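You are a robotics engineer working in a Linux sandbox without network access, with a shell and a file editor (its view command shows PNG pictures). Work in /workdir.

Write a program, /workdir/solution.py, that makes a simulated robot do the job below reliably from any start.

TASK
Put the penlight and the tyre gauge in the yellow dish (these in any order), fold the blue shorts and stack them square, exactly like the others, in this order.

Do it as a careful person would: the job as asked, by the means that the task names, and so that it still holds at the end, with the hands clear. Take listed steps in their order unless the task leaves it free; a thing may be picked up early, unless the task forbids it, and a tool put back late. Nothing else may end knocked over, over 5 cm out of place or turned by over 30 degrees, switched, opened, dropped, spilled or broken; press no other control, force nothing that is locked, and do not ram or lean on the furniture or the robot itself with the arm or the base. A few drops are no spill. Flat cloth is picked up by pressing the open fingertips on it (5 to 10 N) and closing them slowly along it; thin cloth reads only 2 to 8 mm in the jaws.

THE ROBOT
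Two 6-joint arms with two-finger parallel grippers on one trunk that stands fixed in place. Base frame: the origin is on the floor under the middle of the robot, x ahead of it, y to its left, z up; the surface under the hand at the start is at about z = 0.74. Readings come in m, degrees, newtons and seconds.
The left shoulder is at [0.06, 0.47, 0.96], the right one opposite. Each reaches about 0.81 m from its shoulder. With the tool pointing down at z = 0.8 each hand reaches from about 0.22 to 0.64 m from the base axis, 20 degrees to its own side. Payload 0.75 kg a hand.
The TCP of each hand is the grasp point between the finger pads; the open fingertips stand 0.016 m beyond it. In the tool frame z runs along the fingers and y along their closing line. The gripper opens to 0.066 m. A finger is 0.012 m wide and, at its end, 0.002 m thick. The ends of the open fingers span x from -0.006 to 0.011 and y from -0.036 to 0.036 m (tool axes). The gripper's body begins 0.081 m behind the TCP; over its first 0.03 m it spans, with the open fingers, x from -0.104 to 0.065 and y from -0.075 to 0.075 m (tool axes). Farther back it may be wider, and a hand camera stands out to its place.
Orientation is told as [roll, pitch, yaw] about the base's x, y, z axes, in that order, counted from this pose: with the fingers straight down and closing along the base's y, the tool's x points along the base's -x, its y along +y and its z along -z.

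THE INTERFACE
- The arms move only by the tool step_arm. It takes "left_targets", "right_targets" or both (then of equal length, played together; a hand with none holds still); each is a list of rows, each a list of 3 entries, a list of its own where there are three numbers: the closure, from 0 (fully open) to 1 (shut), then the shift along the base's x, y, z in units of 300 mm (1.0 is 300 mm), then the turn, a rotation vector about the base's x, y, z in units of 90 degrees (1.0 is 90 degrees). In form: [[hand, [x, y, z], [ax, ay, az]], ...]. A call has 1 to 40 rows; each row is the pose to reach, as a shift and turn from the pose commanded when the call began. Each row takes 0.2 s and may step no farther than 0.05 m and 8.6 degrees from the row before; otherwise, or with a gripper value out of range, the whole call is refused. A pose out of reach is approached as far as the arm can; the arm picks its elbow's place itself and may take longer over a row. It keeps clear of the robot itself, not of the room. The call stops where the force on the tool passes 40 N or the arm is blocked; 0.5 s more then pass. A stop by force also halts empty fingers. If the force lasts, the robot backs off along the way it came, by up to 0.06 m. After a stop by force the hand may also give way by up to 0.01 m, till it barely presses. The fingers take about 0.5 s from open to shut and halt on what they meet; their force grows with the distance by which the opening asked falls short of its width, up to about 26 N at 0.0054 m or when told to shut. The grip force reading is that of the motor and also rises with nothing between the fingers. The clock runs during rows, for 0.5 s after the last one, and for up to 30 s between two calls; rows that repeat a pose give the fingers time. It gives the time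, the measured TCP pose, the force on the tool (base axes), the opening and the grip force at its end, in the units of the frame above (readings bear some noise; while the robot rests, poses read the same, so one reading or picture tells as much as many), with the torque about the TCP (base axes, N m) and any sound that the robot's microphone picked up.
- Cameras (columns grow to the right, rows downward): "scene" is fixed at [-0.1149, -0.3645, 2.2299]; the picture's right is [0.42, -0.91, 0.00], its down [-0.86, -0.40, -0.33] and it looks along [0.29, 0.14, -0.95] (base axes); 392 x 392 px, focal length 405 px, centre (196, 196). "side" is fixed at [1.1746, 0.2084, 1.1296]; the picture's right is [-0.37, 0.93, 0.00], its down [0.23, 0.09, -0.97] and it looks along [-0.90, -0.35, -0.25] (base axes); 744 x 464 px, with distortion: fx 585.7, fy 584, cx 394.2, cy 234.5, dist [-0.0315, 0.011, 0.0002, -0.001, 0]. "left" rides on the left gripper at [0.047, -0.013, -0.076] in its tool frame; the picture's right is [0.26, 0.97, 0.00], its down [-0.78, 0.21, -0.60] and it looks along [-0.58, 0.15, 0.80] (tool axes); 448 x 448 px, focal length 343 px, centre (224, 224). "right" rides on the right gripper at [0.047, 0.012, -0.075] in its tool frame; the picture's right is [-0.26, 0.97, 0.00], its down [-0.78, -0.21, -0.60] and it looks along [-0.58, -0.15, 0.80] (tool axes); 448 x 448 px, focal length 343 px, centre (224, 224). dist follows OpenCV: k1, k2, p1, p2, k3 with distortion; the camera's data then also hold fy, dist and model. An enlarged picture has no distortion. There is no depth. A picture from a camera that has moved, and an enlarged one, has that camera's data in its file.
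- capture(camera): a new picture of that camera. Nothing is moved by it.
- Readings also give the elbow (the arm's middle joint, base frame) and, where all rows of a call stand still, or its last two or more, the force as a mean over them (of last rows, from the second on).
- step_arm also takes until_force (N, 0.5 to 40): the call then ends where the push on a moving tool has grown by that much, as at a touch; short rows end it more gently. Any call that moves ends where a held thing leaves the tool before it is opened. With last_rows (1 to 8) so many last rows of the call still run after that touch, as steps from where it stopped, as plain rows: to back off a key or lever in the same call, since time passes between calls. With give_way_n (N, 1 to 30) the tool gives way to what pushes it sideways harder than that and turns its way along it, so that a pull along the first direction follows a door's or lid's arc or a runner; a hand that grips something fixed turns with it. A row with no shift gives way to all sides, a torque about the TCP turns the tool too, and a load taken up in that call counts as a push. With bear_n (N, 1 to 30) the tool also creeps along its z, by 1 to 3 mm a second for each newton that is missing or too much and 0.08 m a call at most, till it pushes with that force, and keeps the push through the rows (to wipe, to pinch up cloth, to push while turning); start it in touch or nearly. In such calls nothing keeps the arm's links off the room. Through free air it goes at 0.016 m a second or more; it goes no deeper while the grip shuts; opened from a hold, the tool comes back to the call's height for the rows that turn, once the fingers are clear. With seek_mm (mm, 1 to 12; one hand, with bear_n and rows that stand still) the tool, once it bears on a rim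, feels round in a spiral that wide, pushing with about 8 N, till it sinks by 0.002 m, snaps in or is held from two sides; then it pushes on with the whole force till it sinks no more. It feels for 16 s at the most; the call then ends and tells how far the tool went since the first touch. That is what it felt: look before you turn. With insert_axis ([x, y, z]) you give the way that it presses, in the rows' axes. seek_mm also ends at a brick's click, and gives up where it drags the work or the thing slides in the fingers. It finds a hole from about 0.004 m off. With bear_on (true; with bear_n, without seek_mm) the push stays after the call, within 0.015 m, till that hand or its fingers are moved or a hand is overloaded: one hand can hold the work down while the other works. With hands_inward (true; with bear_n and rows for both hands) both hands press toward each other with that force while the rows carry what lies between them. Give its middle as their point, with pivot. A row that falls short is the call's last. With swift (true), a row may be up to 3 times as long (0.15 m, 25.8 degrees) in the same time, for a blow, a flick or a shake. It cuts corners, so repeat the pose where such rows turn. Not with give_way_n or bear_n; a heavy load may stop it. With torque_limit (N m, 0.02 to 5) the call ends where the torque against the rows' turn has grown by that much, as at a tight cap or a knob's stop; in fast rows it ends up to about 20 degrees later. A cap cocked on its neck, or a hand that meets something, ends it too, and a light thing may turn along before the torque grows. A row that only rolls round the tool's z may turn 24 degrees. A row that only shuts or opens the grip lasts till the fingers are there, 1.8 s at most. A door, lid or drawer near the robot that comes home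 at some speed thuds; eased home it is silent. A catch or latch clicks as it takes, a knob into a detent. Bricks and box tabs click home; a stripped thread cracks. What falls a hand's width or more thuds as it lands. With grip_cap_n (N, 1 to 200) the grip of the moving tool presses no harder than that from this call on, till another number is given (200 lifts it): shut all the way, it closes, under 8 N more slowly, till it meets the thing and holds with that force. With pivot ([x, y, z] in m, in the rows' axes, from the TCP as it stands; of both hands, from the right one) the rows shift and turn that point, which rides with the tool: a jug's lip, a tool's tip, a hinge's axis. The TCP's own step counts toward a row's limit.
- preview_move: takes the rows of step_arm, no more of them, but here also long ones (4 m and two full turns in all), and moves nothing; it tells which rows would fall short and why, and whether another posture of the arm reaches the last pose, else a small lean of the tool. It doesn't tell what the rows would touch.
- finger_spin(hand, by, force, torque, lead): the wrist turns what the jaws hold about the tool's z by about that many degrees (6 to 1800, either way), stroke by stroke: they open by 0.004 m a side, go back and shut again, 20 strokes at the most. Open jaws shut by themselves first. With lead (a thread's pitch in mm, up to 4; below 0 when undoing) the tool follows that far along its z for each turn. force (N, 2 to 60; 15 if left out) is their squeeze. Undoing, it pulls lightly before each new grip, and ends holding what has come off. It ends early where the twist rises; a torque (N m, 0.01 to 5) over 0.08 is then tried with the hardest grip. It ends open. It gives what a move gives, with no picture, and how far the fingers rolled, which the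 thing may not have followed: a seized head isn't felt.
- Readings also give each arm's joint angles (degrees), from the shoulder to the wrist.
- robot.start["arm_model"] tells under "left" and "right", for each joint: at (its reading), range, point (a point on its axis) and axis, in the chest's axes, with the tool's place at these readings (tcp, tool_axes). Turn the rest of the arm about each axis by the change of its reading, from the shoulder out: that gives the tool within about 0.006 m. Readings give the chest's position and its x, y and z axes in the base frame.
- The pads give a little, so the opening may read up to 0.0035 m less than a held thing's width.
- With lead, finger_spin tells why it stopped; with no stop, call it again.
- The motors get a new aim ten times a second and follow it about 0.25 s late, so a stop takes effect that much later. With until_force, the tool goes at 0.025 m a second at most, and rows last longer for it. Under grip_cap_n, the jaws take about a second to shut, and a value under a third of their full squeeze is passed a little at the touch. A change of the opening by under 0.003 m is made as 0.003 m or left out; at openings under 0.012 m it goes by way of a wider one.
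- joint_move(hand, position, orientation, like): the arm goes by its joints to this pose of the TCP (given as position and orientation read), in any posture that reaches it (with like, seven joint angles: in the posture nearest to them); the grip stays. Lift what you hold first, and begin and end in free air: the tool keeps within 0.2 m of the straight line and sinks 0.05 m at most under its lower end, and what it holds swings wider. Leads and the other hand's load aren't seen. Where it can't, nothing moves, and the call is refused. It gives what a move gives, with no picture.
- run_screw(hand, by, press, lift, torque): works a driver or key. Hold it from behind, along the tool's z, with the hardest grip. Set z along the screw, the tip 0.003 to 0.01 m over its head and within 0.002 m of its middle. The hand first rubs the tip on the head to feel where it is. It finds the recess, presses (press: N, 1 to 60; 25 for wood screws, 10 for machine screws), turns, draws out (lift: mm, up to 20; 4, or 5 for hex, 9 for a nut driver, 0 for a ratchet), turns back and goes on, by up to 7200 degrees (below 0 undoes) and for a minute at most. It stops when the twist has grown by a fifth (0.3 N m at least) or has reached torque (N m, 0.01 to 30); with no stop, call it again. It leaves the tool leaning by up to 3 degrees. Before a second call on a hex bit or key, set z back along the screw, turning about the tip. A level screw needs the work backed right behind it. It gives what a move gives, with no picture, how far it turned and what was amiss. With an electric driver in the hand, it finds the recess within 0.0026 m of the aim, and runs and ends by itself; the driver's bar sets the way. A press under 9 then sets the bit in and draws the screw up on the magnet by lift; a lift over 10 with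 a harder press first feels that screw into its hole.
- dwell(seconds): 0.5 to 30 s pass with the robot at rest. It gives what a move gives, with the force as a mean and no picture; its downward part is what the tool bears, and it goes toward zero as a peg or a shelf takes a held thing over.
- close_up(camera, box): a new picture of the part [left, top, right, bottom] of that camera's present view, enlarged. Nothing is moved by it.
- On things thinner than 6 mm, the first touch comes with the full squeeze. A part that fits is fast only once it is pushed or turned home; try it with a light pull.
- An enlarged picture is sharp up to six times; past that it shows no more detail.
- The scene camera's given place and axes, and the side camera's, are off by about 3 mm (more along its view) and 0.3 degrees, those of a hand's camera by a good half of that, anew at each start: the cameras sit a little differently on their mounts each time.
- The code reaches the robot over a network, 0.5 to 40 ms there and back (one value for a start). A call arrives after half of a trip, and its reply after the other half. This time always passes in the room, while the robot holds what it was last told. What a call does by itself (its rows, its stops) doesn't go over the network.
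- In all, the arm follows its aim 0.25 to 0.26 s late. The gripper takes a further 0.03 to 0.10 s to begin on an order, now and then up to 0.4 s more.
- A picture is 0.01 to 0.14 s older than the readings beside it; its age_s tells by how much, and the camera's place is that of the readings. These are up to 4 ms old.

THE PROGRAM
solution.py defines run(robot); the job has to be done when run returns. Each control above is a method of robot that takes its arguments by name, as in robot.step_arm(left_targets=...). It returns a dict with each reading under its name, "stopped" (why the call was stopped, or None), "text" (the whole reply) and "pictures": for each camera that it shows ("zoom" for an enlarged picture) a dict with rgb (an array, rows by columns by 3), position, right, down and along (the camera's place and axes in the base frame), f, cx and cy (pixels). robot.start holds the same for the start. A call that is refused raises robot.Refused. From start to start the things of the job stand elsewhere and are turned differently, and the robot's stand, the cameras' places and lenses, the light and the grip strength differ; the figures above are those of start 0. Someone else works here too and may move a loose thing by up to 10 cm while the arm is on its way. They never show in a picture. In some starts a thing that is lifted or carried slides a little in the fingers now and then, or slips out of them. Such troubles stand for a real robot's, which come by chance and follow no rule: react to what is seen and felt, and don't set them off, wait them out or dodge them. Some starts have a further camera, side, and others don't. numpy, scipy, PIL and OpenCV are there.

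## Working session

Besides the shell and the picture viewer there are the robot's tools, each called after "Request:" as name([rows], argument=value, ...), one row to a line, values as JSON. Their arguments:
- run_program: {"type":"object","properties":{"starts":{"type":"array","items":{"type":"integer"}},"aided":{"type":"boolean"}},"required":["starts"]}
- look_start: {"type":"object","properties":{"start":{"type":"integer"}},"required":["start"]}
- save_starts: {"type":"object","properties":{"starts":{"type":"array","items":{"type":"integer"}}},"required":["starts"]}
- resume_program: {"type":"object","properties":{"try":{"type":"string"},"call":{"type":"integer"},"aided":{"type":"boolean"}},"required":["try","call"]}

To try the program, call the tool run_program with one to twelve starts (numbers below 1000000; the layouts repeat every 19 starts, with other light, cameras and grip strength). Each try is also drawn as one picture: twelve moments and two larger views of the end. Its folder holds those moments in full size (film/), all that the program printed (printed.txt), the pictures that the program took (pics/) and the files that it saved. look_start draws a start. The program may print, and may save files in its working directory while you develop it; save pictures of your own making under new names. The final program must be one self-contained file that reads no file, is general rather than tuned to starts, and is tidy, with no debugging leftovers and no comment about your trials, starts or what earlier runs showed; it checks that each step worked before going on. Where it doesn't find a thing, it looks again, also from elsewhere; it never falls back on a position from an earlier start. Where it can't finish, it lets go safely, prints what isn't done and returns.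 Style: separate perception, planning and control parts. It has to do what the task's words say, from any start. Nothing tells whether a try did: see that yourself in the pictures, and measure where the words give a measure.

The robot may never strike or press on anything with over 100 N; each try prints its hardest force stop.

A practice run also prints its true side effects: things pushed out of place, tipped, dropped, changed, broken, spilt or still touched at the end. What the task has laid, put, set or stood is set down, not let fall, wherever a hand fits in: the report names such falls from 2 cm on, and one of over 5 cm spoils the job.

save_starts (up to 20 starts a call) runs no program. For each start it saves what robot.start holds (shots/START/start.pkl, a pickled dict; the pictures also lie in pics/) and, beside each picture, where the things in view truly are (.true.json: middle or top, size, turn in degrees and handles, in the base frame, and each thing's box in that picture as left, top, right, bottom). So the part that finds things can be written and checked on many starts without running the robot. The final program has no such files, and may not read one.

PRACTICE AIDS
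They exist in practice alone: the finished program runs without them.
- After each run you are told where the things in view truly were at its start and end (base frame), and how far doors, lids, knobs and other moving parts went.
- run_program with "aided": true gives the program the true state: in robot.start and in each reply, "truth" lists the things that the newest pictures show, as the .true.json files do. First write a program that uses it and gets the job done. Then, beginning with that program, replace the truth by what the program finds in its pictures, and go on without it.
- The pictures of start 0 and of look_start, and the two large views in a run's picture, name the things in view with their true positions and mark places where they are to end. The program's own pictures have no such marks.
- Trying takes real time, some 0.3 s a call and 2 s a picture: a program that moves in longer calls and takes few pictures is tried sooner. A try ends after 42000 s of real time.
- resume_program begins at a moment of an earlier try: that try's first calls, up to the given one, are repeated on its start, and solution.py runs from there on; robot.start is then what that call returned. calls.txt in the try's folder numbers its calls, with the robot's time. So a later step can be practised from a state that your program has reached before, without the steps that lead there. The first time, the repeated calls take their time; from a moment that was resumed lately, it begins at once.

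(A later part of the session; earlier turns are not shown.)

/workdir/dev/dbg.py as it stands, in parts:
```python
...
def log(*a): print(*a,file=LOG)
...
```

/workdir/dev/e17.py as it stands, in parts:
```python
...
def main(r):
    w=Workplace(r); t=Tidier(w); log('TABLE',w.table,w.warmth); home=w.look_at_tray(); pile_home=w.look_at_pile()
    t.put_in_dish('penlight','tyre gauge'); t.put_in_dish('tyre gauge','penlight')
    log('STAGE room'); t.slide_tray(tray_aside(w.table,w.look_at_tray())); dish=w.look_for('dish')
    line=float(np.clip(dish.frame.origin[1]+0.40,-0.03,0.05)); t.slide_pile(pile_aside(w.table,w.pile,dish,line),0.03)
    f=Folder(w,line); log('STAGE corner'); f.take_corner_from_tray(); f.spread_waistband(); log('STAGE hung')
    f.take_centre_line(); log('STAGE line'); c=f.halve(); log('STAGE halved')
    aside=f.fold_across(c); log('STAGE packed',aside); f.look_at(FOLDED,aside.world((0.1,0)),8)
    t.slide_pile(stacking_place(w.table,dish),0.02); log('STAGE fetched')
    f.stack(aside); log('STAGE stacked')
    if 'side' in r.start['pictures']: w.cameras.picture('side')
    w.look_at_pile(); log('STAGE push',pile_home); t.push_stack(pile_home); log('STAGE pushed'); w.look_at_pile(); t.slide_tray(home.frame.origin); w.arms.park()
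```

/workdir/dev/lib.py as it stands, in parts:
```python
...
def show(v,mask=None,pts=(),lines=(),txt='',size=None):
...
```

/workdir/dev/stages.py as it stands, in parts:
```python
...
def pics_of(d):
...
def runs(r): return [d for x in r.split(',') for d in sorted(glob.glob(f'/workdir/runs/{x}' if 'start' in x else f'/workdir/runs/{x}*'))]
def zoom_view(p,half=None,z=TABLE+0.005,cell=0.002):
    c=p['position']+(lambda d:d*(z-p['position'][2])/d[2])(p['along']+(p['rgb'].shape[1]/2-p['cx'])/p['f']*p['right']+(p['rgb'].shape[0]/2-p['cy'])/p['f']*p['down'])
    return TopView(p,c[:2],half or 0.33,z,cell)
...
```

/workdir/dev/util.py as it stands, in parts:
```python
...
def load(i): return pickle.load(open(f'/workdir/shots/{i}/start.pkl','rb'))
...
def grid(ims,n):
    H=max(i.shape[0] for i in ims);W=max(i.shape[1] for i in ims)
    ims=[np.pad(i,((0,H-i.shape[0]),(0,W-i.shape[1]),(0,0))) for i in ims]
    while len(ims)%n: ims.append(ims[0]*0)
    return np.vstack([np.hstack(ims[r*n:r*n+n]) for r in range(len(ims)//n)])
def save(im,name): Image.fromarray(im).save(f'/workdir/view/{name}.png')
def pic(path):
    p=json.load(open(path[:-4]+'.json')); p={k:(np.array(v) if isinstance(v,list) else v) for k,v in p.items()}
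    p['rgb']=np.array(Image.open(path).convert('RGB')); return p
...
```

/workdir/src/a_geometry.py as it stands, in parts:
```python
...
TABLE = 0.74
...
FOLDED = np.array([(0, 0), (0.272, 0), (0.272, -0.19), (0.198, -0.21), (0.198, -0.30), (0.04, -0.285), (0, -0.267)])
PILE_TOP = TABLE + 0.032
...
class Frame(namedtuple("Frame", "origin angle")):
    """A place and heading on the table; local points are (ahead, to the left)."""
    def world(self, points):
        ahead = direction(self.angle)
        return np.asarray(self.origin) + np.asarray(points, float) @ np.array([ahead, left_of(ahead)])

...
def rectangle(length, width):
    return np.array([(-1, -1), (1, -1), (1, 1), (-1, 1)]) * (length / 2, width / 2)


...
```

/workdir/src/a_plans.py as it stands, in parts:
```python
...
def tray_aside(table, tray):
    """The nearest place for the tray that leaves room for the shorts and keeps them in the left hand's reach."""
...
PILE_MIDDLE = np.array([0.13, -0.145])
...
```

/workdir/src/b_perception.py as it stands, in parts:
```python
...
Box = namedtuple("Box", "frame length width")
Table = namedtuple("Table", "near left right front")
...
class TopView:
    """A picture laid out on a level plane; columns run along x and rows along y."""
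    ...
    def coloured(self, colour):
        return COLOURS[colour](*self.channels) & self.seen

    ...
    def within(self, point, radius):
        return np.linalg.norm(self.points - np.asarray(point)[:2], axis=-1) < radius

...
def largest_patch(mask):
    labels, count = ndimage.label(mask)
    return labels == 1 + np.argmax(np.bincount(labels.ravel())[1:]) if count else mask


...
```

View /workdir/view/a.png

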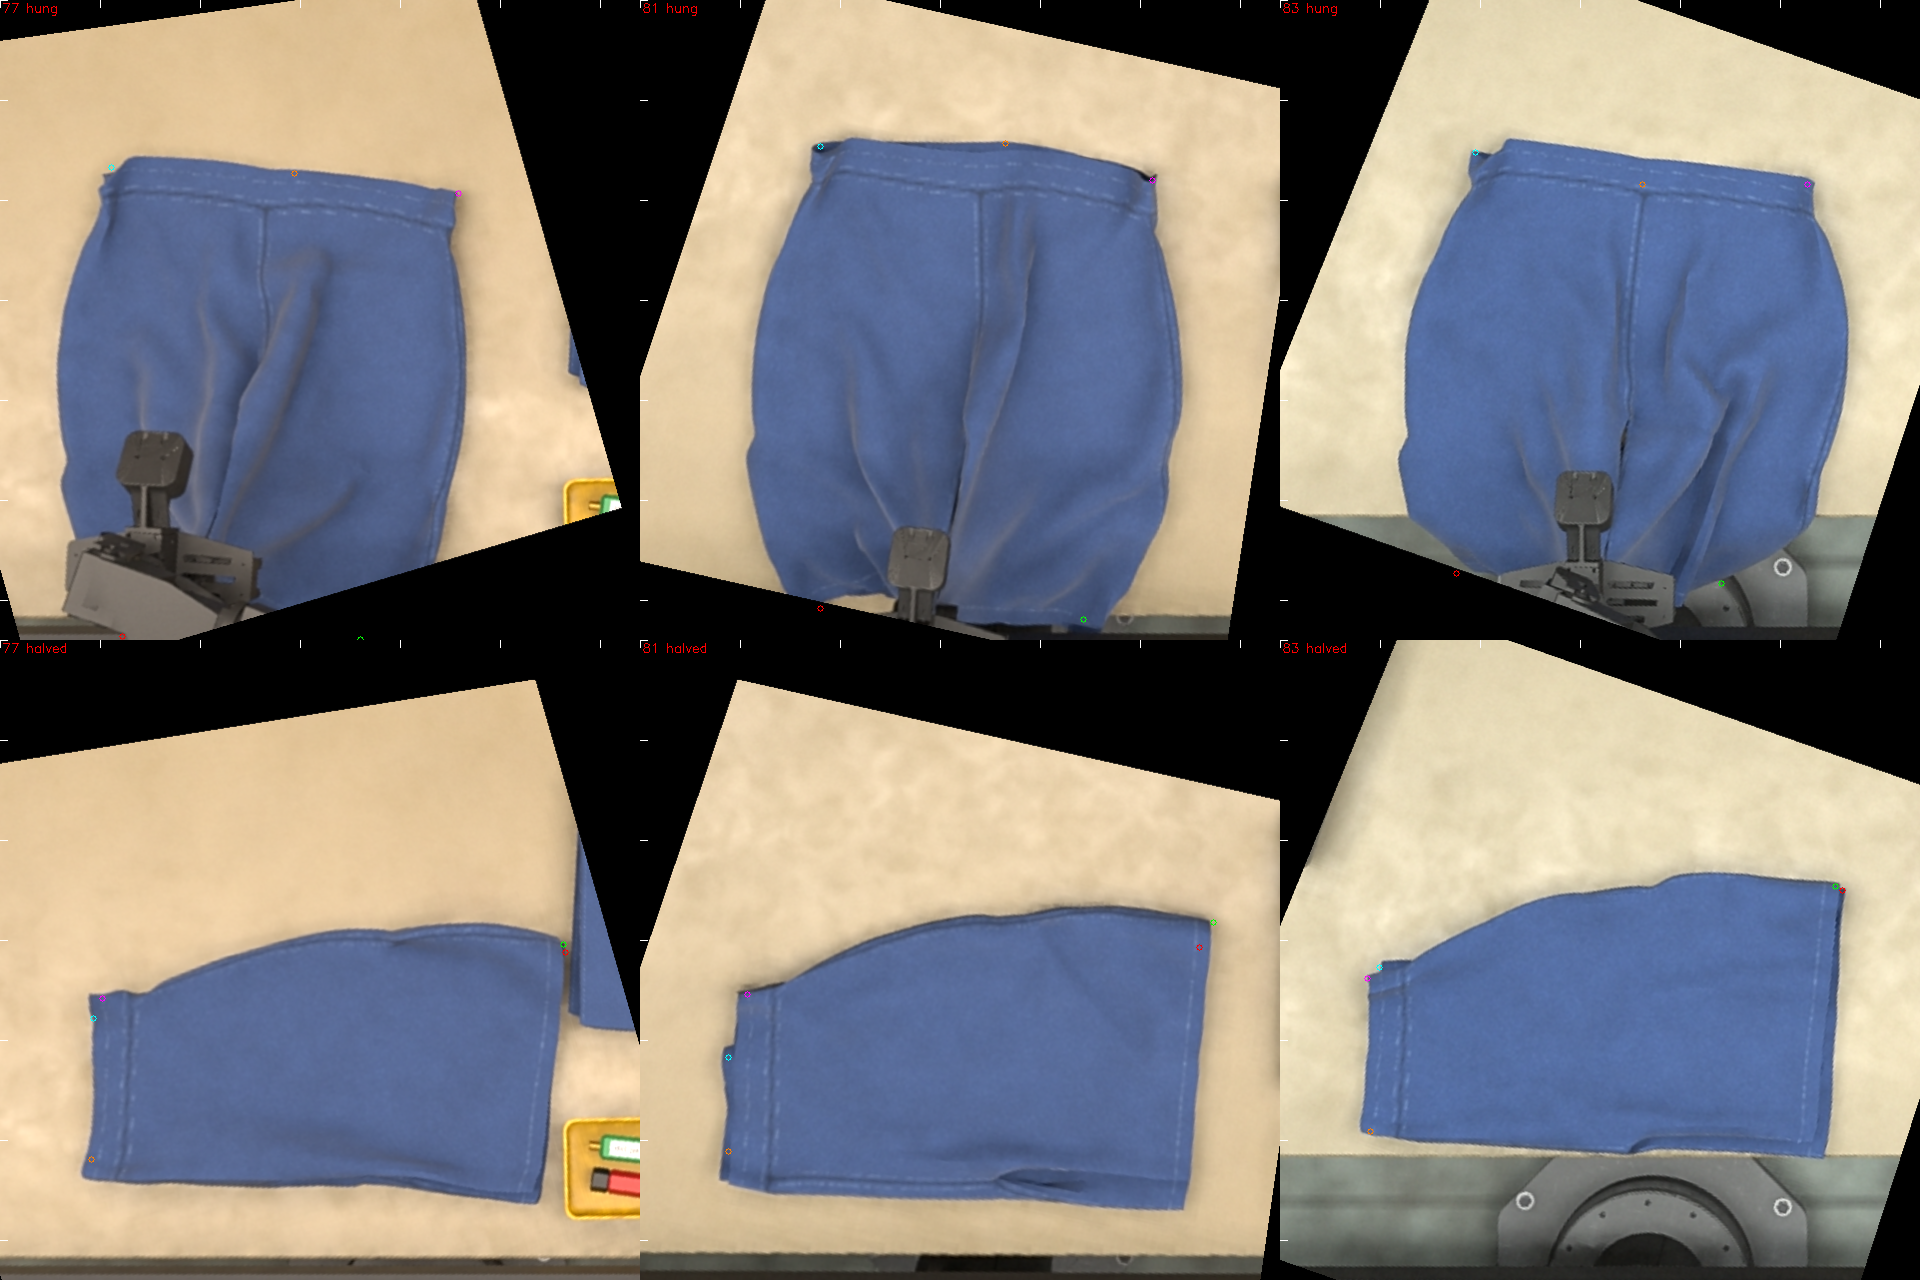

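```bash
cd /workdir && cat dev/util.py | head -40; cat > dev/t_pat2.py <<'E'
exec(open('/workdir/dev/stages.py').read().split("if __name__")[0])
ims=[]
for s in (77,89):
    d=f'/workdir/runs/025_start{s}'; P=pics_of(d)
    q=[q for q in P if q['stage']=='start' and q['cam']=='zoom'][1]; p=pic(q['file'])
    T=json.load(open(f'/workdir/shots/{s%19}/pics/000_scene.true.json')); T=[t for t in T if t['name']=='folded blue shorts']
    if not T: T=[t for t in json.load(open(f'/workdir/shots/{s%19}/pics/000_side.true.json')) if t['name']=='folded blue shorts']
    print(T)
    if not T: continue
    t=max(T,key=lambda t:t['centre'][2])
    v=TopView(p,t['centre'][:2],0.22,0.768,0.0007)
    im=show(v,lines=[Frame(np.array(t['centre'][:2]),t['yaw']).world(rectangle(*t['size'][:2])) for t in T],txt=f'{s}')
    ims.append(im)
d='/workdir/runs/025_start83'; P=pics_of(d); q=[q for q in P if q['stage']=='fetched' and q['cam']=='zoom'][-1]
v=zoom_view(pic(q['file']),0.22,0.785,0.0007); ims.append(show(v,txt='83 stack'))
save(grid(ims,3),'a')
E
python3 dev/t_pat2.py
```

```text
import pickle,json,numpy as np,cv2
from PIL import Image
def load(i): return pickle.load(open(f'/workdir/shots/{i}/start.pkl','rb'))
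def truth(i,cam='scene'):
    return {t['name']:t for t in json.load(open(f'/workdir/shots/{i}/pics/000_{cam}.true.json'))['things']}
def project(p,P):
    d=np.asarray(P,float)-np.asarray(p['position'])
    z=d@np.asarray(p['along']); x=d@np.asarray(p['right'])/z; y=d@np.asarray(p['down'])/z
    if p.get('dist') is not None:
        k1,k2,p1,p2,k3=p['dist']; r=x*x+y*y; k=1+k1*r+k2*r*r+k3*r**3
        x,y=x*k+2*p1*x*y+p2*(r+2*x*x),y*k+p1*(r+2*y*y)+2*p2*x*y
    return np.stack([p['cx']+p['f']*x,p['cy']+p.get('fy',p['f'])*y],-1)
def ortho(p,x0=0.1,x1=1.1,y0=-1.0,y1=0.8,res=0.004,z=0.74):
    xs=np.arange(x1,x0,-res);ys=np.arange(y1,y0,-res)
    X,Y=np.meshgrid(xs,ys,indexing='ij')
    uv=project(p,np.stack([X,Y,np.full_like(X,z)],-1)).astype(np.float32)-0.5
    return cv2.remap(p['rgb'],uv[...,0],uv[...,1],cv2.INTER_CUBIC)
def grid(ims,n):
    H=max(i.shape[0] for i in ims);W=max(i.shape[1] for i in ims)
    ims=[np.pad(i,((0,H-i.shape[0]),(0,W-i.shape[1]),(0,0))) for i in ims]
    while len(ims)%n: ims.append(ims[0]*0)
    return np.vstack([np.hstack(ims[r*n:r*n+n]) for r in range(len(ims)//n)])
def save(im,name): Image.fromarray(im).save(f'/workdir/view/{name}.png')
def pic(path):
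    p=json.load(open(path[:-4]+'.json')); p={k:(np.array(v) if isinstance(v,list) else v) for k,v in p.items()}
    p['rgb']=np.array(Image.open(path).convert('RGB')); return p
def back(p,uv,z):
    uv=np.asarray(uv,float); d=p['along']+((uv[...,0:1]-p['cx'])/p['f'])*p['right']+((uv[...,1:2]-p['cy'])/p['f'])*p['down']
    return p['position']+d*((z-p['position'][2])/d[...,2:3])Traceback (most recent call last):
  File "/workdir/dev/t_pat2.py", line 6, in <module>
    T=json.load(open(f'/workdir/shots/{s%19}/pics/000_scene.true.json')); T=[t for t in T if t['name']=='folded blue shorts']
                                                                                             ~^^^^^^^^
TypeError: string indices must be integers, not 'str'
```

View /workdir/view/a.png

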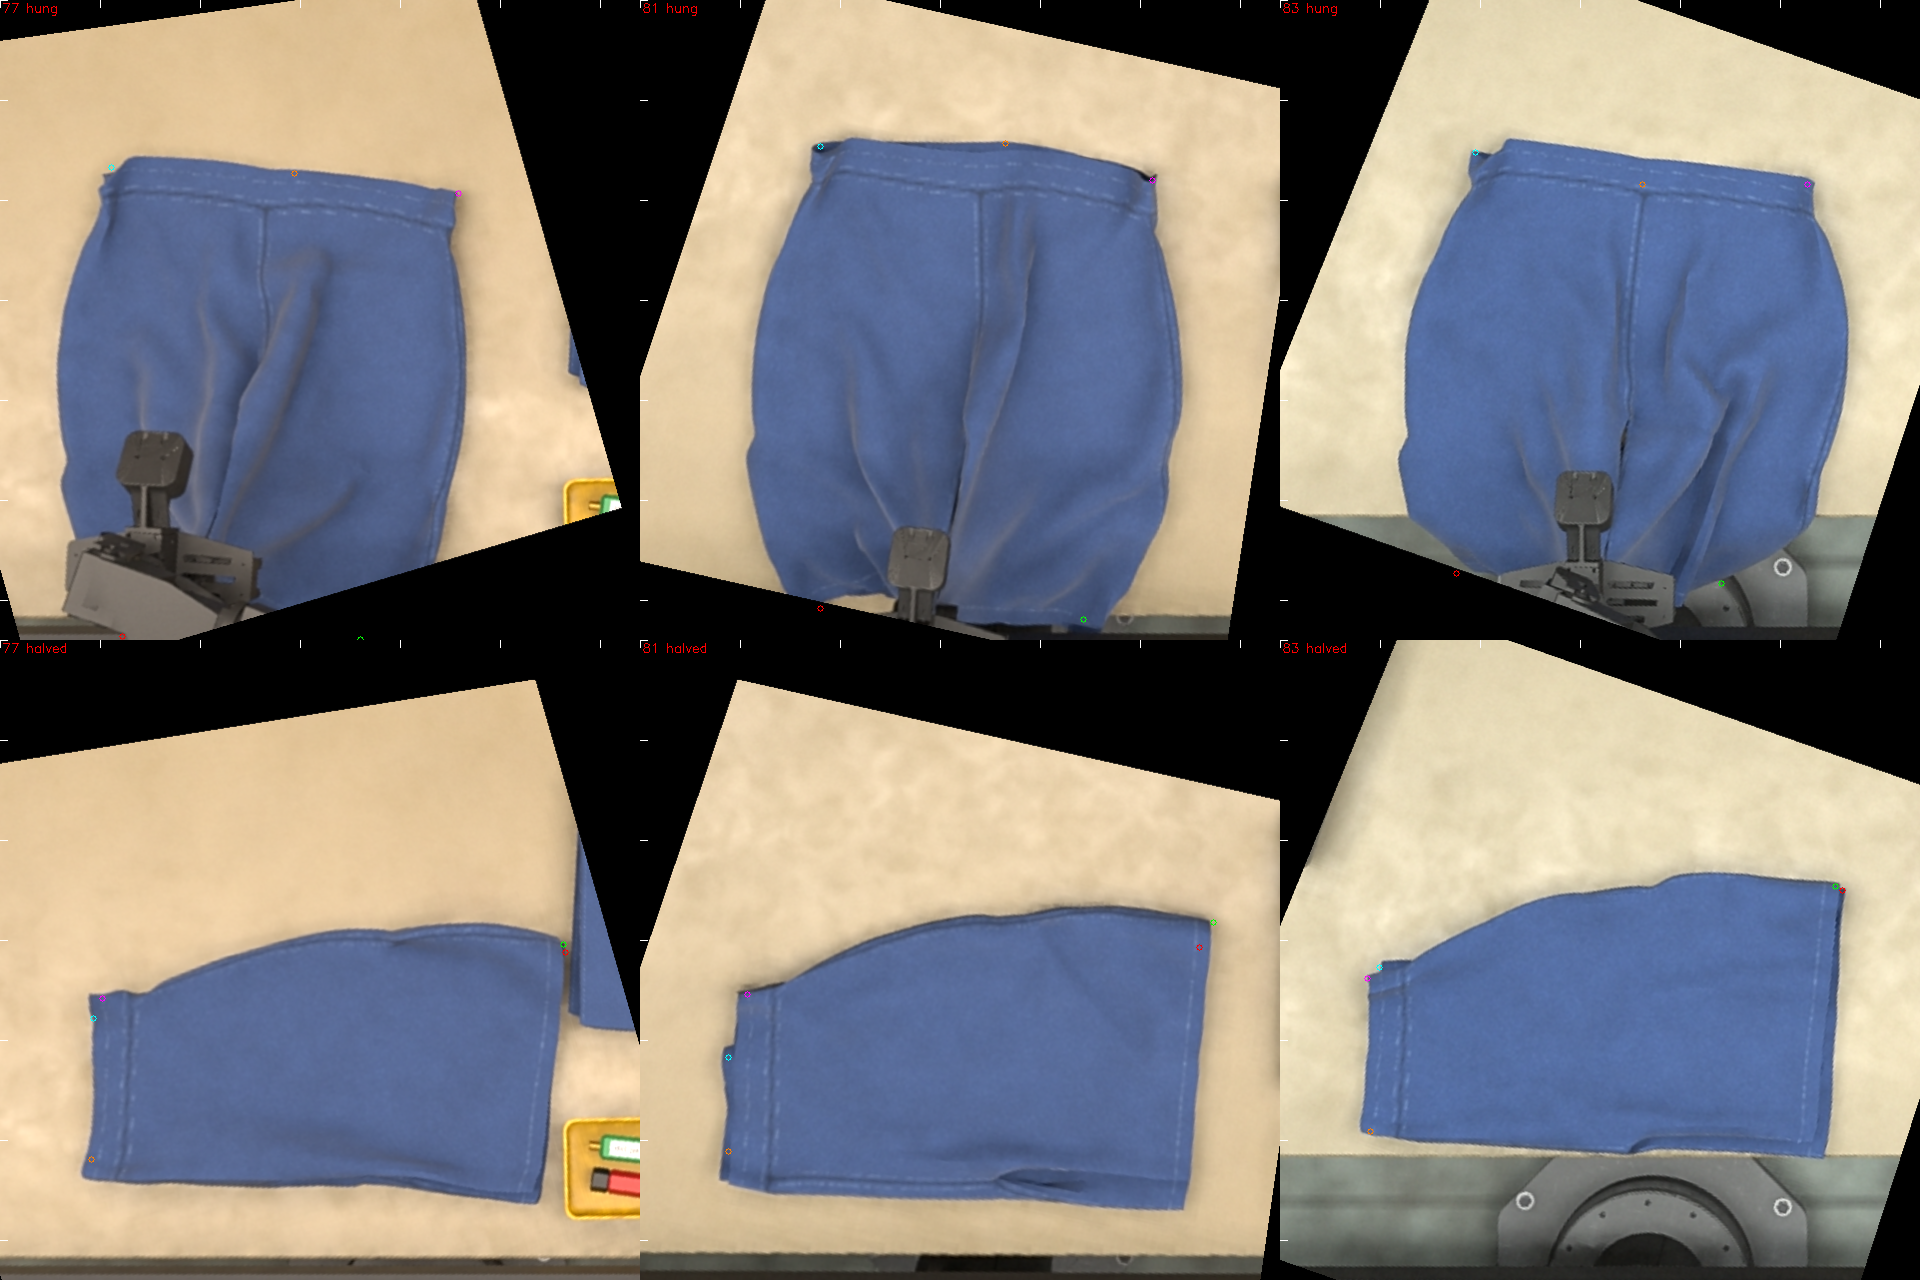

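```bash
cd /workdir && sed -i "s/\.true\.json'))/.true.json'))['things']/g" dev/t_pat2.py && sed -i 's/0.22,0.768,0.0007/0.21,0.768,0.001/; s/0.22,0.785,0.0007/0.21,0.785,0.001/' dev/t_pat2.py && python3 dev/t_pat2.py; grep -l "folded blue" shots/*/pics/*.true.json
```

```text
[{'name': 'folded blue shorts', 'centre': [0.534, -0.274, 0.764], 'size': [0.317, 0.278, 0.016], 'yaw': -92.0, 'tilt': 0, 'foot_top_z': [0.756, 0.772], 'box': [46, 221, 138, 308]}, {'name': 'folded blue shorts', 'centre': [0.525, -0.272, 0.748], 'size': [0.317, 0.278, 0.016], 'yaw': -95.0, 'tilt': 0, 'foot_top_z': [0.737, 0.758], 'box': [57, 237, 141, 311]}]
[]
shots/1/pics/000_left.true.json
shots/1/pics/000_right.true.json
shots/1/pics/000_scene.true.json
shots/1/pics/000_side.true.json
shots/5/pics/000_left.true.json
shots/5/pics/000_right.true.json
shots/5/pics/000_scene.true.json
shots/5/pics/000_side.true.json
```

View /workdir/view/a.png

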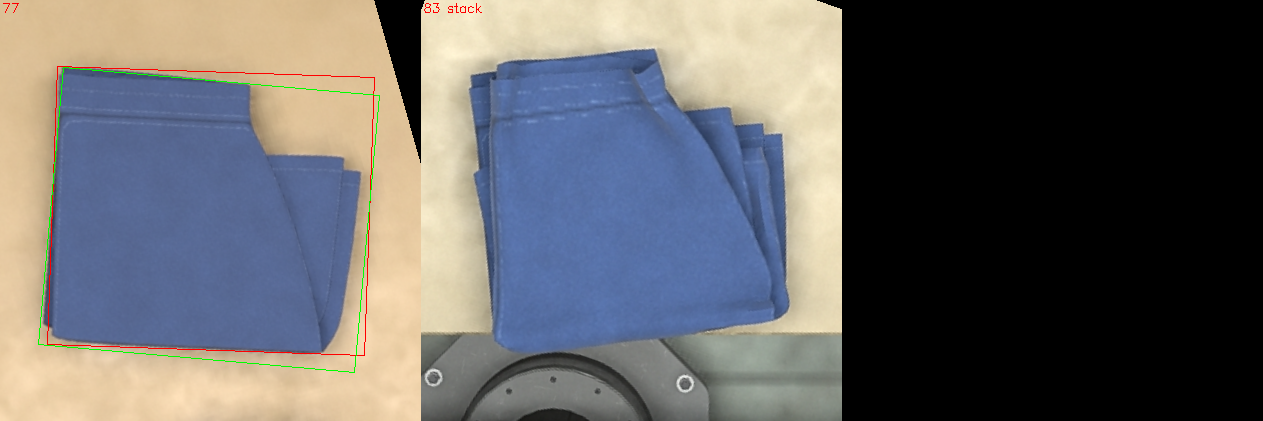

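```bash
cd /workdir && cat > dev/t_pat2.py <<'E'
exec(open('/workdir/dev/stages.py').read().split("if __name__")[0])
import pickle; PILES=pickle.load(open('/workdir/dev/piles.pkl','rb'))
ims=[]
for s in (76,78,80,81,83,85,88,89):
    d=f'/workdir/runs/025_start{s}'; P=pics_of(d)
    q=[q for q in P if q['stage']=='start' and q['cam']=='zoom'][1]; p=pic(q['file']); F=Frame(*PILES[s%19])
    v=TopView(p,F.world(PILE_MIDDLE),0.2,0.768,0.001)
    L=[F.world(FOLDED)]
    if s==81:
        T=json.load(open(f'/workdir/shots/5/pics/000_scene.true.json'))['things']; T=[t for t in T if t['name']=='folded blue shorts']; print(T); L=[Frame(np.array(t['centre'][:2]),t['yaw']).world(rectangle(*t['size'][:2])) for t in T]
    im=show(v,lines=L if s==81 else [],txt=f'{s} eye {np.round(v.eye[:2]-v.centre,1)}')
    R=cv2.getRotationMatrix2D((200,200),-F.angle,1); im=cv2.warpAffine(im,R,(401,401),flags=cv2.INTER_CUBIC)
    ims.append(im[25:375,15:385])
save(grid(ims,4),'a')
E
python3 dev/t_pat2.py
```

```text
[{'name': 'folded blue shorts', 'centre': [0.504, -0.313, 0.764], 'size': [0.317, 0.278, 0.016], 'yaw': -65.0, 'tilt': 0, 'foot_top_z': [0.756, 0.772], 'box': [190, 263, 278, 366]}]
```

View /workdir/view/a.png

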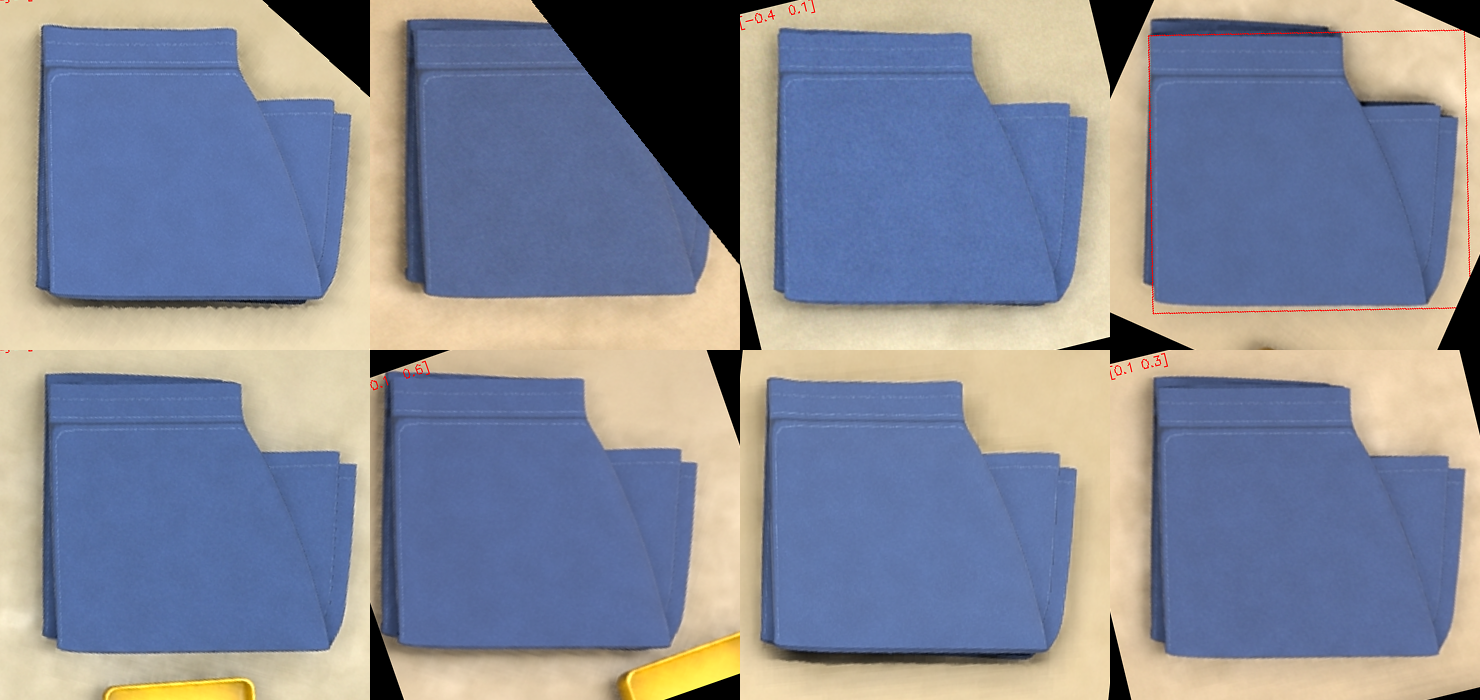

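```bash
cd /workdir && for s in 76 77 80 81 83 89 94; do echo "== $s"; sed -n '/STAGE halved/,/STAGE packed/p' runs/025_start$s/log.txt | grep -E "^#[0-9]+ \[" | awk '{n=split($0,a,"|"); split(a[1],b," "); o=b[4]; sub(/<.*/,"",o); printf "%s",o; for(i=2;i<=n;i++){match(a[i],/ o[0-9.]+ g[0-9-]+/); s=substr(a[i],RSTART+2,RLENGTH-2); sub(/^0\.0/,"",s); printf " %s%s",substr(a[i],2,1),s}; printf "; "}' | sed 's/press l5[0-9]* g[0-9-]* r5[0-9]* g[0-9-]*; //g; s/press [lr]5[0-9]* g[0-9-]*; //g'; echo; done; grep -h "OOR" runs/025*/log.txt | head -8; grep -h ">>" runs/025*/log.txt | grep -v OOR | cut -c1-70 | sed 's/[0-9.]\+/N/g' | sort | uniq -c | sort -rn | head -20
```

```text
== 76
hover l561 g0 r558 g0; shut l041 g33 r041 g26; pinch l564 g0 r561 g0; shut l048 g33 r048 g33; pinch l044 g33 r037 g32; fold_across l044 g32 r037 g31; stretch l044 g33 r037 g31; stretch l044 g33 r037 g32; stretch l044 g33 r037 g32; lay l044 g33 r037 g32; lay l044 g33 r037 g32; fold_across l044 g33 r034 g32; release l445 g0 r449 g0; withdraw l445 g0 r452 g0; park l445 g0 r452 g0; 
== 77
hover l561 g0 r563 g0; shut l106 g19 r106 g21; pinch l099 g17 r099 g19; fold_across l048 g22 r04 g6; stretch l048 g22 r04 g6; stretch l048 g22 r04 g7; stretch l048 g22 r04 g7; lay l048 g22 r04 g6; lay l048 g22 r04 g7; fold_across l048 g22 r04 g7; release l447 g0 r455 g0; withdraw l449 g0 r455 g0; park l449 g0 r455 g0; 
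== 80
hover l561 g0 r564 g0; shut l081 g10 r066 g13; tighten l075 g17 r066 g13; pinch l069 g16 r042 g23; fold_across l066 g16 r039 g23; stretch l066 g15 r039 g23; stretch l066 g15 r039 g23; lay l066 g15 r039 g23; lay l066 g15 r039 g22; fold_across l066 g15 r039 g23; release l447 g0 r45 g0; withdraw l447 g0 r45 g0; park l447 g0 r45 g0; 
== 81
hover l557 g0 r56 g0; shut l062 g25 r02 g33; pinch r563 g0; shut r076 g25; pinch l053 g29 r067 g26; fold_across l05 g27 r067 g25; stretch l05 g28 r067 g26; stretch l05 g28 r067 g25; stretch l05 g28 r059 g28; stretch l05 g28 r059 g28; lay l05 g27 r05 g26; lay l05 g28 r056 g27; fold_across l05 g27 r056 g27; release l448 g0 r454 g0; withdraw l448 g0 r454 g0; park l448 g0 r454 g0; 
== 83
hover l56 g0 r566 g0; shut l077 g26 r032 g34; pinch r563 g0; shut r045 g33; pinch l058 g30 r045 g33; fold_across l058 g31 r045 g33; stretch l058 g30 r045 g33; stretch l058 g30 r045 g33; lay l058 g30 r045 g33; lay l058 g30 r042 g33; fold_across l058 g30 r042 g33; release l445 g0 r451 g0; withdraw l445 g0 r451 g0; park l445 g0 r451 g0; 
== 89
hover l562 g0 r557 g0; shut l043 g28 r074 g24; pinch l043 g28 r07 g23; fold_across l043 g28 r065 g21; stretch l043 g29 r065 g21; stretch l043 g28 r065 g21; stretch l043 g28 r065 g21; lay l041 g28 r06 g20; lay l043 g28 r07 g22; fold_across l043 g28 r055 g19; release l449 g0 r456 g0; withdraw l449 g0 r456 g0; park l449 g0 r456 g0; 
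== 94
hover l565 g0 r565 g0; shut l045 g26 r086 g27; pinch l044 g26 r083 g26; fold_across l044 g26 r033 g32; stretch l045 g26 r033 g33; stretch l045 g26 r033 g33; lay l044 g26 r033 g33; lay l044 g26 r032 g33; fold_across l044 g26 r032 g33; release l444 g0 r453 g0; withdraw l444 g0 r453 g0; park l444 g0 r453 g0; 
    >> right hand OOR: row 1 (row 1: the arm would meet the robot's body; short by 0.007 m and 0.0 degrees)
    >> left hand OOR: row 1 (row 1: the arm would meet the robot's body; short by 0.005 m and 0.0 degrees)
    >> left hand OOR: row 1 (row 1: the arm would meet the robot's body; short by 0.003 m and 0.0 degrees)
    >> left hand OOR: row 1 (row 1: the arm can't take that pose from this posture; short by 0.0 m and 4.0 degrees)
    >> left hand OOR: row 1 (row 1: the arm can't take that pose from this posture; short by 0.0 m and 4.0 degrees)
    >> left hand OOR: row 1 (row 1: the arm would meet the robot's body; short by 0.004 m and 0.0 degrees)
    >> left hand OOR: row 1 (row 1: the arm can't take that pose from this posture; short by 0.0 m and 4.0 degrees)
    >> left hand OOR: row 1 (row 1: the arm can't take that pose from this posture; short by 0.0 m and 3.0 degrees)
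     10     >> stopped in row N (right hand): the force on the tool passed its
      3     >> stopped in row N (left hand): the force on the tool passed its 
      1     >> stopped in row N (left hand): the held thing left the tool; the
```

```bash
cd /workdir && cat > dev/t_pat.py <<'E'
exec(open('/workdir/dev/stages.py').read().split("if __name__")[0])
import ast
ims=[]
for s in (76,77,81,94,80,83,89):
    d=f'/workdir/runs/025_start{s}'; P=pics_of(d)
    q=[q for q in P if q['stage']=='packed' and q['cam']=='zoom'][0]; p=pic(q['file'])
    m=re.search(r'cloth (\[\[.*\]\]) neck (\[.*?\])',q['line']); C=np.array(ast.literal_eval(m[1])); N=np.array(ast.literal_eval(m[2]))
    v=TopView(p,(0.46,0.235),0.2,TABLE+0.012,0.001)
    ims.append(show(v,pts=[*C,N],txt=f'{s}',size=360))
save(grid(ims,4),'a')
E
python3 dev/t_pat.py
```

```text
(no output)
```

View /workdir/view/a.png

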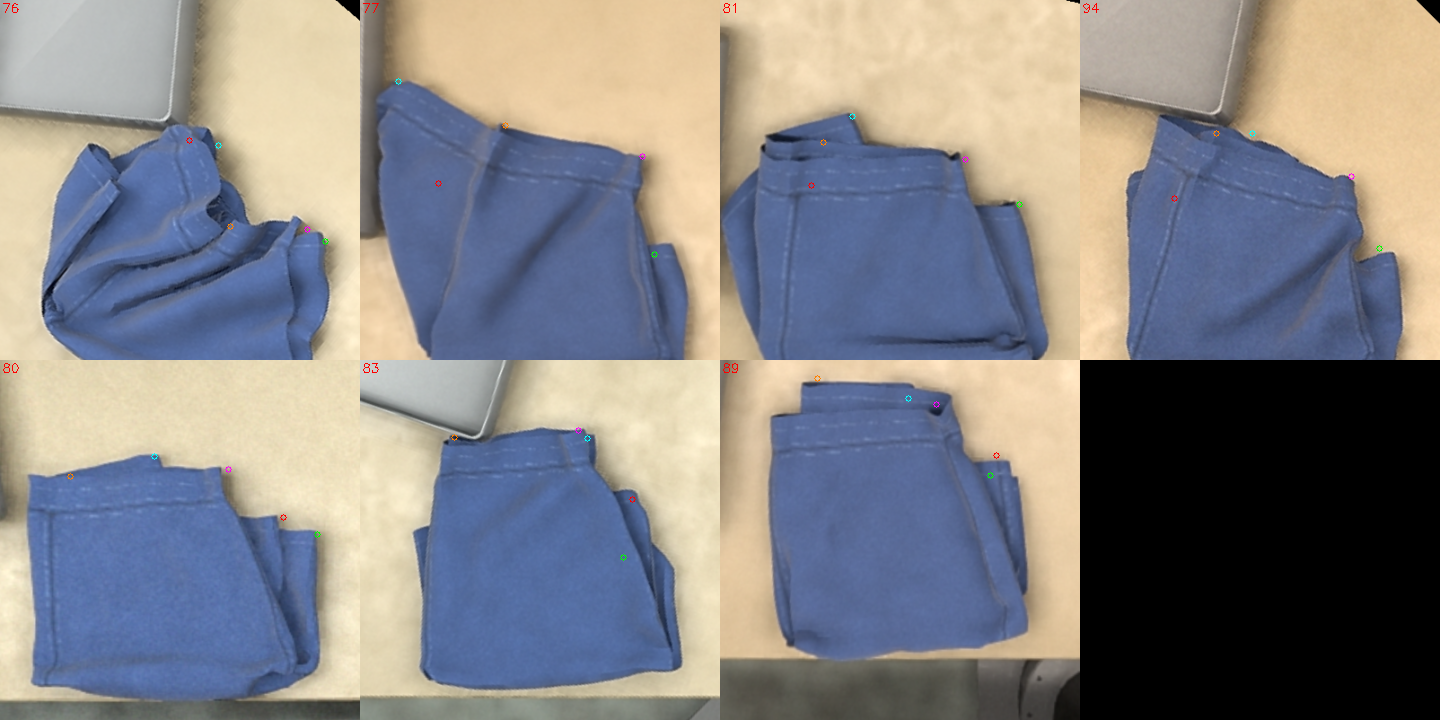

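```bash
cd /workdir && cat > dev/t_stack.py <<'E'
exec(open('/workdir/dev/stages.py').read().split("if __name__")[0])
import ast
ims=[]
for s in (76,77,80,81,83,94):
    d=f'/workdir/runs/025_start{s}'; P=pics_of(d)
    a=[q for q in P if q['stage']=='packed' and q['cam']=='zoom'][-1]; Z=[q for q in P if q['stage']=='fetched' and q['cam']=='zoom']
    if len(Z)<3: continue
    m=re.search(r'F\(\[(.*?)\] (\S+)\)',a['next']); F=Frame(np.array([float(x) for x in m[1].split()]),float(m[2]))
    c=F.world(PILE_MIDDLE); v0=TopView(pic(a['file']),c,0.22,PILE_TOP+0.015,0.001); old=largest_patch(v0.coloured('blue')&v0.within(c,0.23))
    for q in Z[-2:]:
        v=TopView(pic(q['file']),c,0.22,PILE_TOP+0.015,0.001)
        ims.append(show(v,old,txt=f'{s} eye {np.round(v.eye[:2]-c,1)}',size=330))
save(grid(ims,4),'a')
E
python3 dev/t_stack.py && echo ok
```

```text
ok
```

View /workdir/view/a.png

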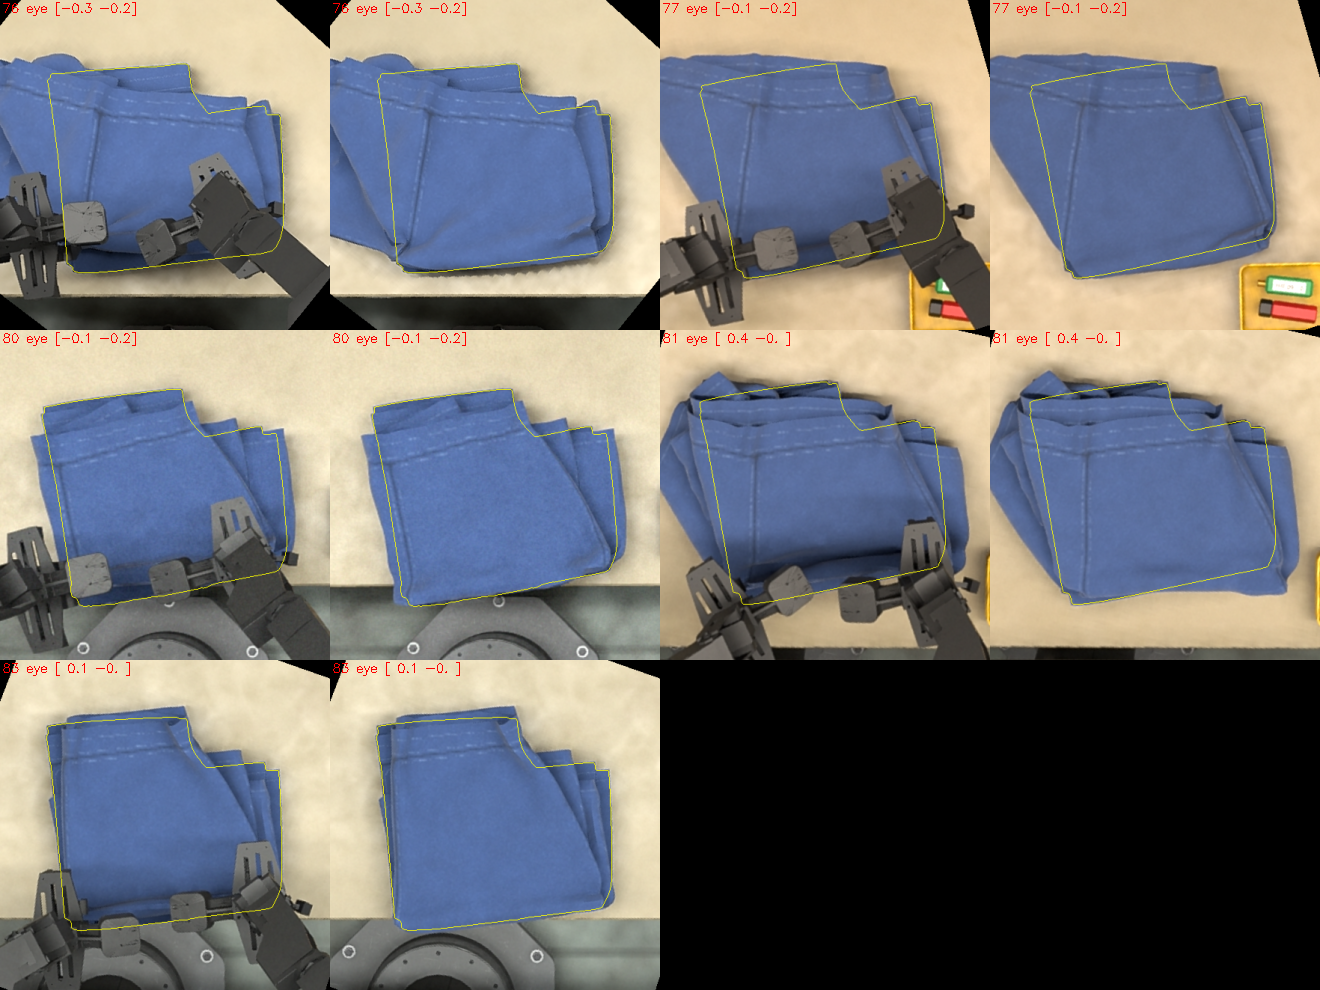

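```bash
cd /workdir && cat > dev/t_tray.py <<'E'
exec(open('/workdir/dev/stages.py').read().split("if __name__")[0])
for d in runs('025'):
    L=open(d+'/log.txt').read(); m=re.search(r'TABLE Table\(near=\S*?([\d.]+)\)?, left=\S*?([\d.]+)\)?, right=\S*?(-[\d.]+)\)?, front=\S*?([\d.]+)\)',L)
    T=Table(*[float(x) for x in m.groups()])
    seg=L[L.index('STAGE room'):L.index('STAGE corner')]
    B=[Box(Frame(np.array([float(x) for x in a.split()]),float(b)),float(c),float(e)) for a,b,c,e in re.findall(r'find_tray Box\(F\(\[(.*?)\] (\S+)\) ([\d.]+)x([\d.]+)',seg)]
    g=tray_aside(T,B[0]); c=B[-1].frame.world(rectangle(B[-1].length,B[-1].width))
    print(d[-2:],np.round(T,2),'from',B[0].frame.origin,B[0].frame.angle,'goal',g,'got',B[-1].frame.origin,B[-1].frame.angle,'near-right',c[0],'size',B[-1].length,B[-1].width)
E
python3 dev/t_tray.py
```

```text
76 [ 0.24  0.46 -0.96  0.27] from [0.553 0.114] -1.4 goal [0.673 0.334] got [0.68  0.326] -3.9 near-right [0.526 0.223] size 0.293 0.226
77 [ 0.18  0.8  -0.58  0.26] from [0.548 0.51 ] -0.5 goal [0.548 0.54 ] got [0.545 0.528] -0.7 near-right [0.396 0.421] size 0.295 0.217
78 [ 0.34  0.75 -0.65  0.37] from [0.673 0.417] -1.5 goal [0.673 0.547] got [0.679 0.565] 4.8 near-right [0.54 0.44] size 0.298 0.226
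80 [ 0.28  0.72 -0.71  0.31] from [0.613 0.477] 10.2 goal [0.613 0.567] got [0.613 0.571] 11.6 near-right [0.491 0.429] size 0.297 0.229
81 [ 0.19  0.72 -0.72  0.26] from [0.492 0.479] 0.7 goal [0.492 0.549] got [0.48  0.553] -3.2 near-right [0.327 0.45 ] size 0.294 0.222
83 [ 0.28  0.6  -0.82  0.31] from [0.622 0.295] -12.1 goal [0.752 0.375] got [0.743 0.356] -17.1 near-right [0.565 0.292] size 0.303 0.228
84 [ 0.33  0.76 -0.66  0.35] from [0.65  0.476] -1.7 goal [0.65  0.546] got [0.648 0.534] -2.1 near-right [0.494 0.428] size 0.299 0.224
85 [ 0.19  0.72 -0.71  0.26] from [0.501 0.486] -8.0 goal [0.521 0.556] got [0.516 0.571] -11.2 near-right [0.344 0.486] size 0.304 0.233
88 [ 0.24  0.68 -0.76  0.26] from [0.587 0.413] -13.5 goal [0.697 0.513] got [0.699 0.505] -24.4 near-right [0.518 0.462] size 0.293 0.228
89 [ 0.33  0.76 -0.67  0.35] from [0.638 0.476] -5.5 goal [0.638 0.546] got [0.631 0.544] -7.5 near-right [0.468 0.452] size 0.299 0.224
91 [ 0.29  0.72 -0.7   0.31] from [0.615 0.477] 0.4 goal [0.615 0.547] got [0.614 0.553] 0.3 near-right [0.466 0.44 ] size 0.298 0.224
94 [ 0.18  0.51 -0.92  0.26] from [0.464 0.27 ] -6.0 goal [0.704 0.37 ] got [0.693 0.353] -11.6 near-right [0.526 0.273] size 0.295 0.224
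```

```bash
cd /workdir && cat > dev/t_waist.py <<'E'
exec(open('/workdir/dev/stages.py').read().split("if __name__")[0])
ims=[]
for s in (76,77,80,81,83,89,94):
    d=f'/workdir/runs/025_start{s}'; P=pics_of(d); L=open(d+'/log.txt').read()
    q=[q for q in P if q['stage']=='hung' and q['cam']=='zoom'][-1]
    m=re.search(r'F\(\[(.*?)\] (\S+)\)',q['next']); F=Frame(np.array([float(x) for x in m[1].split()]),float(m[2]))
    seg=L[L.index(q['line']):L.index('STAGE line')].split('\n'); sh=[l for l in seg if 'shut' in l]
    pr=[l for l in seg if ' press' in l][-1]
    print(s,F.origin,F.angle,re.sub(r'.*\| left','',pr),[re.search(r' o(\S+)',l)[1] for l in sh])
    v=TopView(pic(q['file']),F.world((-0.1,0)),0.22,TABLE+0.005,0.001)
    im=show(v,pts=[F.world((-0.03,0))],txt=f'{s}'); ims.append(im[70:270])
save(grid(ims,4),'a')
E
python3 dev/t_waist.py
```

```text
76 [ 0.579 -0.02 ] 0.0 #190 [265.8 rt1323] press<pinch | l [ 0.544 -0.023  0.761] e[ 3 -3 25] F[-6  6 17] o0.0449 g0 y-16 t46 ['0.0054']
77 [0.597 0.048] 0.0 #189 [237.7 rt1058] press<pinch | l [0.563 0.042 0.761] e[ 1 -3 20] F[-6  6 17] o0.0453 g0 y-1 t34 ['0.0066']
80 [ 0.565 -0.007] 0.0 #216 [264.6 rt1036] press<pinch | l [ 0.531 -0.012  0.762] e[ 4 -3 23] F[-5  6 17] o0.0447 g0 y-5 t42 ['0.0093']
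81 [ 0.565 -0.004] 0.0 #193 [230.8 rt834] press<pinch | l [ 0.528 -0.011  0.763] e[-2 -7 23] F[-5  6 14] o0.0448 g0 y-5 t37 ['0.0053']
83 [ 0.563 -0.032] 0.0 #166 [205.9 rt854] press<pinch | l [ 0.529 -0.035  0.758] e[ 5 -3 21] F[-4  6 14] o0.0445 g0 y-15 t46 ['0.0051']
89 [0.586 0.03 ] 0.0 #207 [290.7 rt1376] press<pinch | l [0.552 0.026 0.762] e[ 3 -2 22] F[-6  7 17] o0.0451 g0 y0 t38 ['0.0084']
94 [ 0.572 -0.034] 0.0 #176 [216.4 rt961] press<pinch | l [ 0.536 -0.037  0.763] e[ 2 -4 27] F[-5  7 16] o0.045 g0 y-19 t47 ['0.0044']
```

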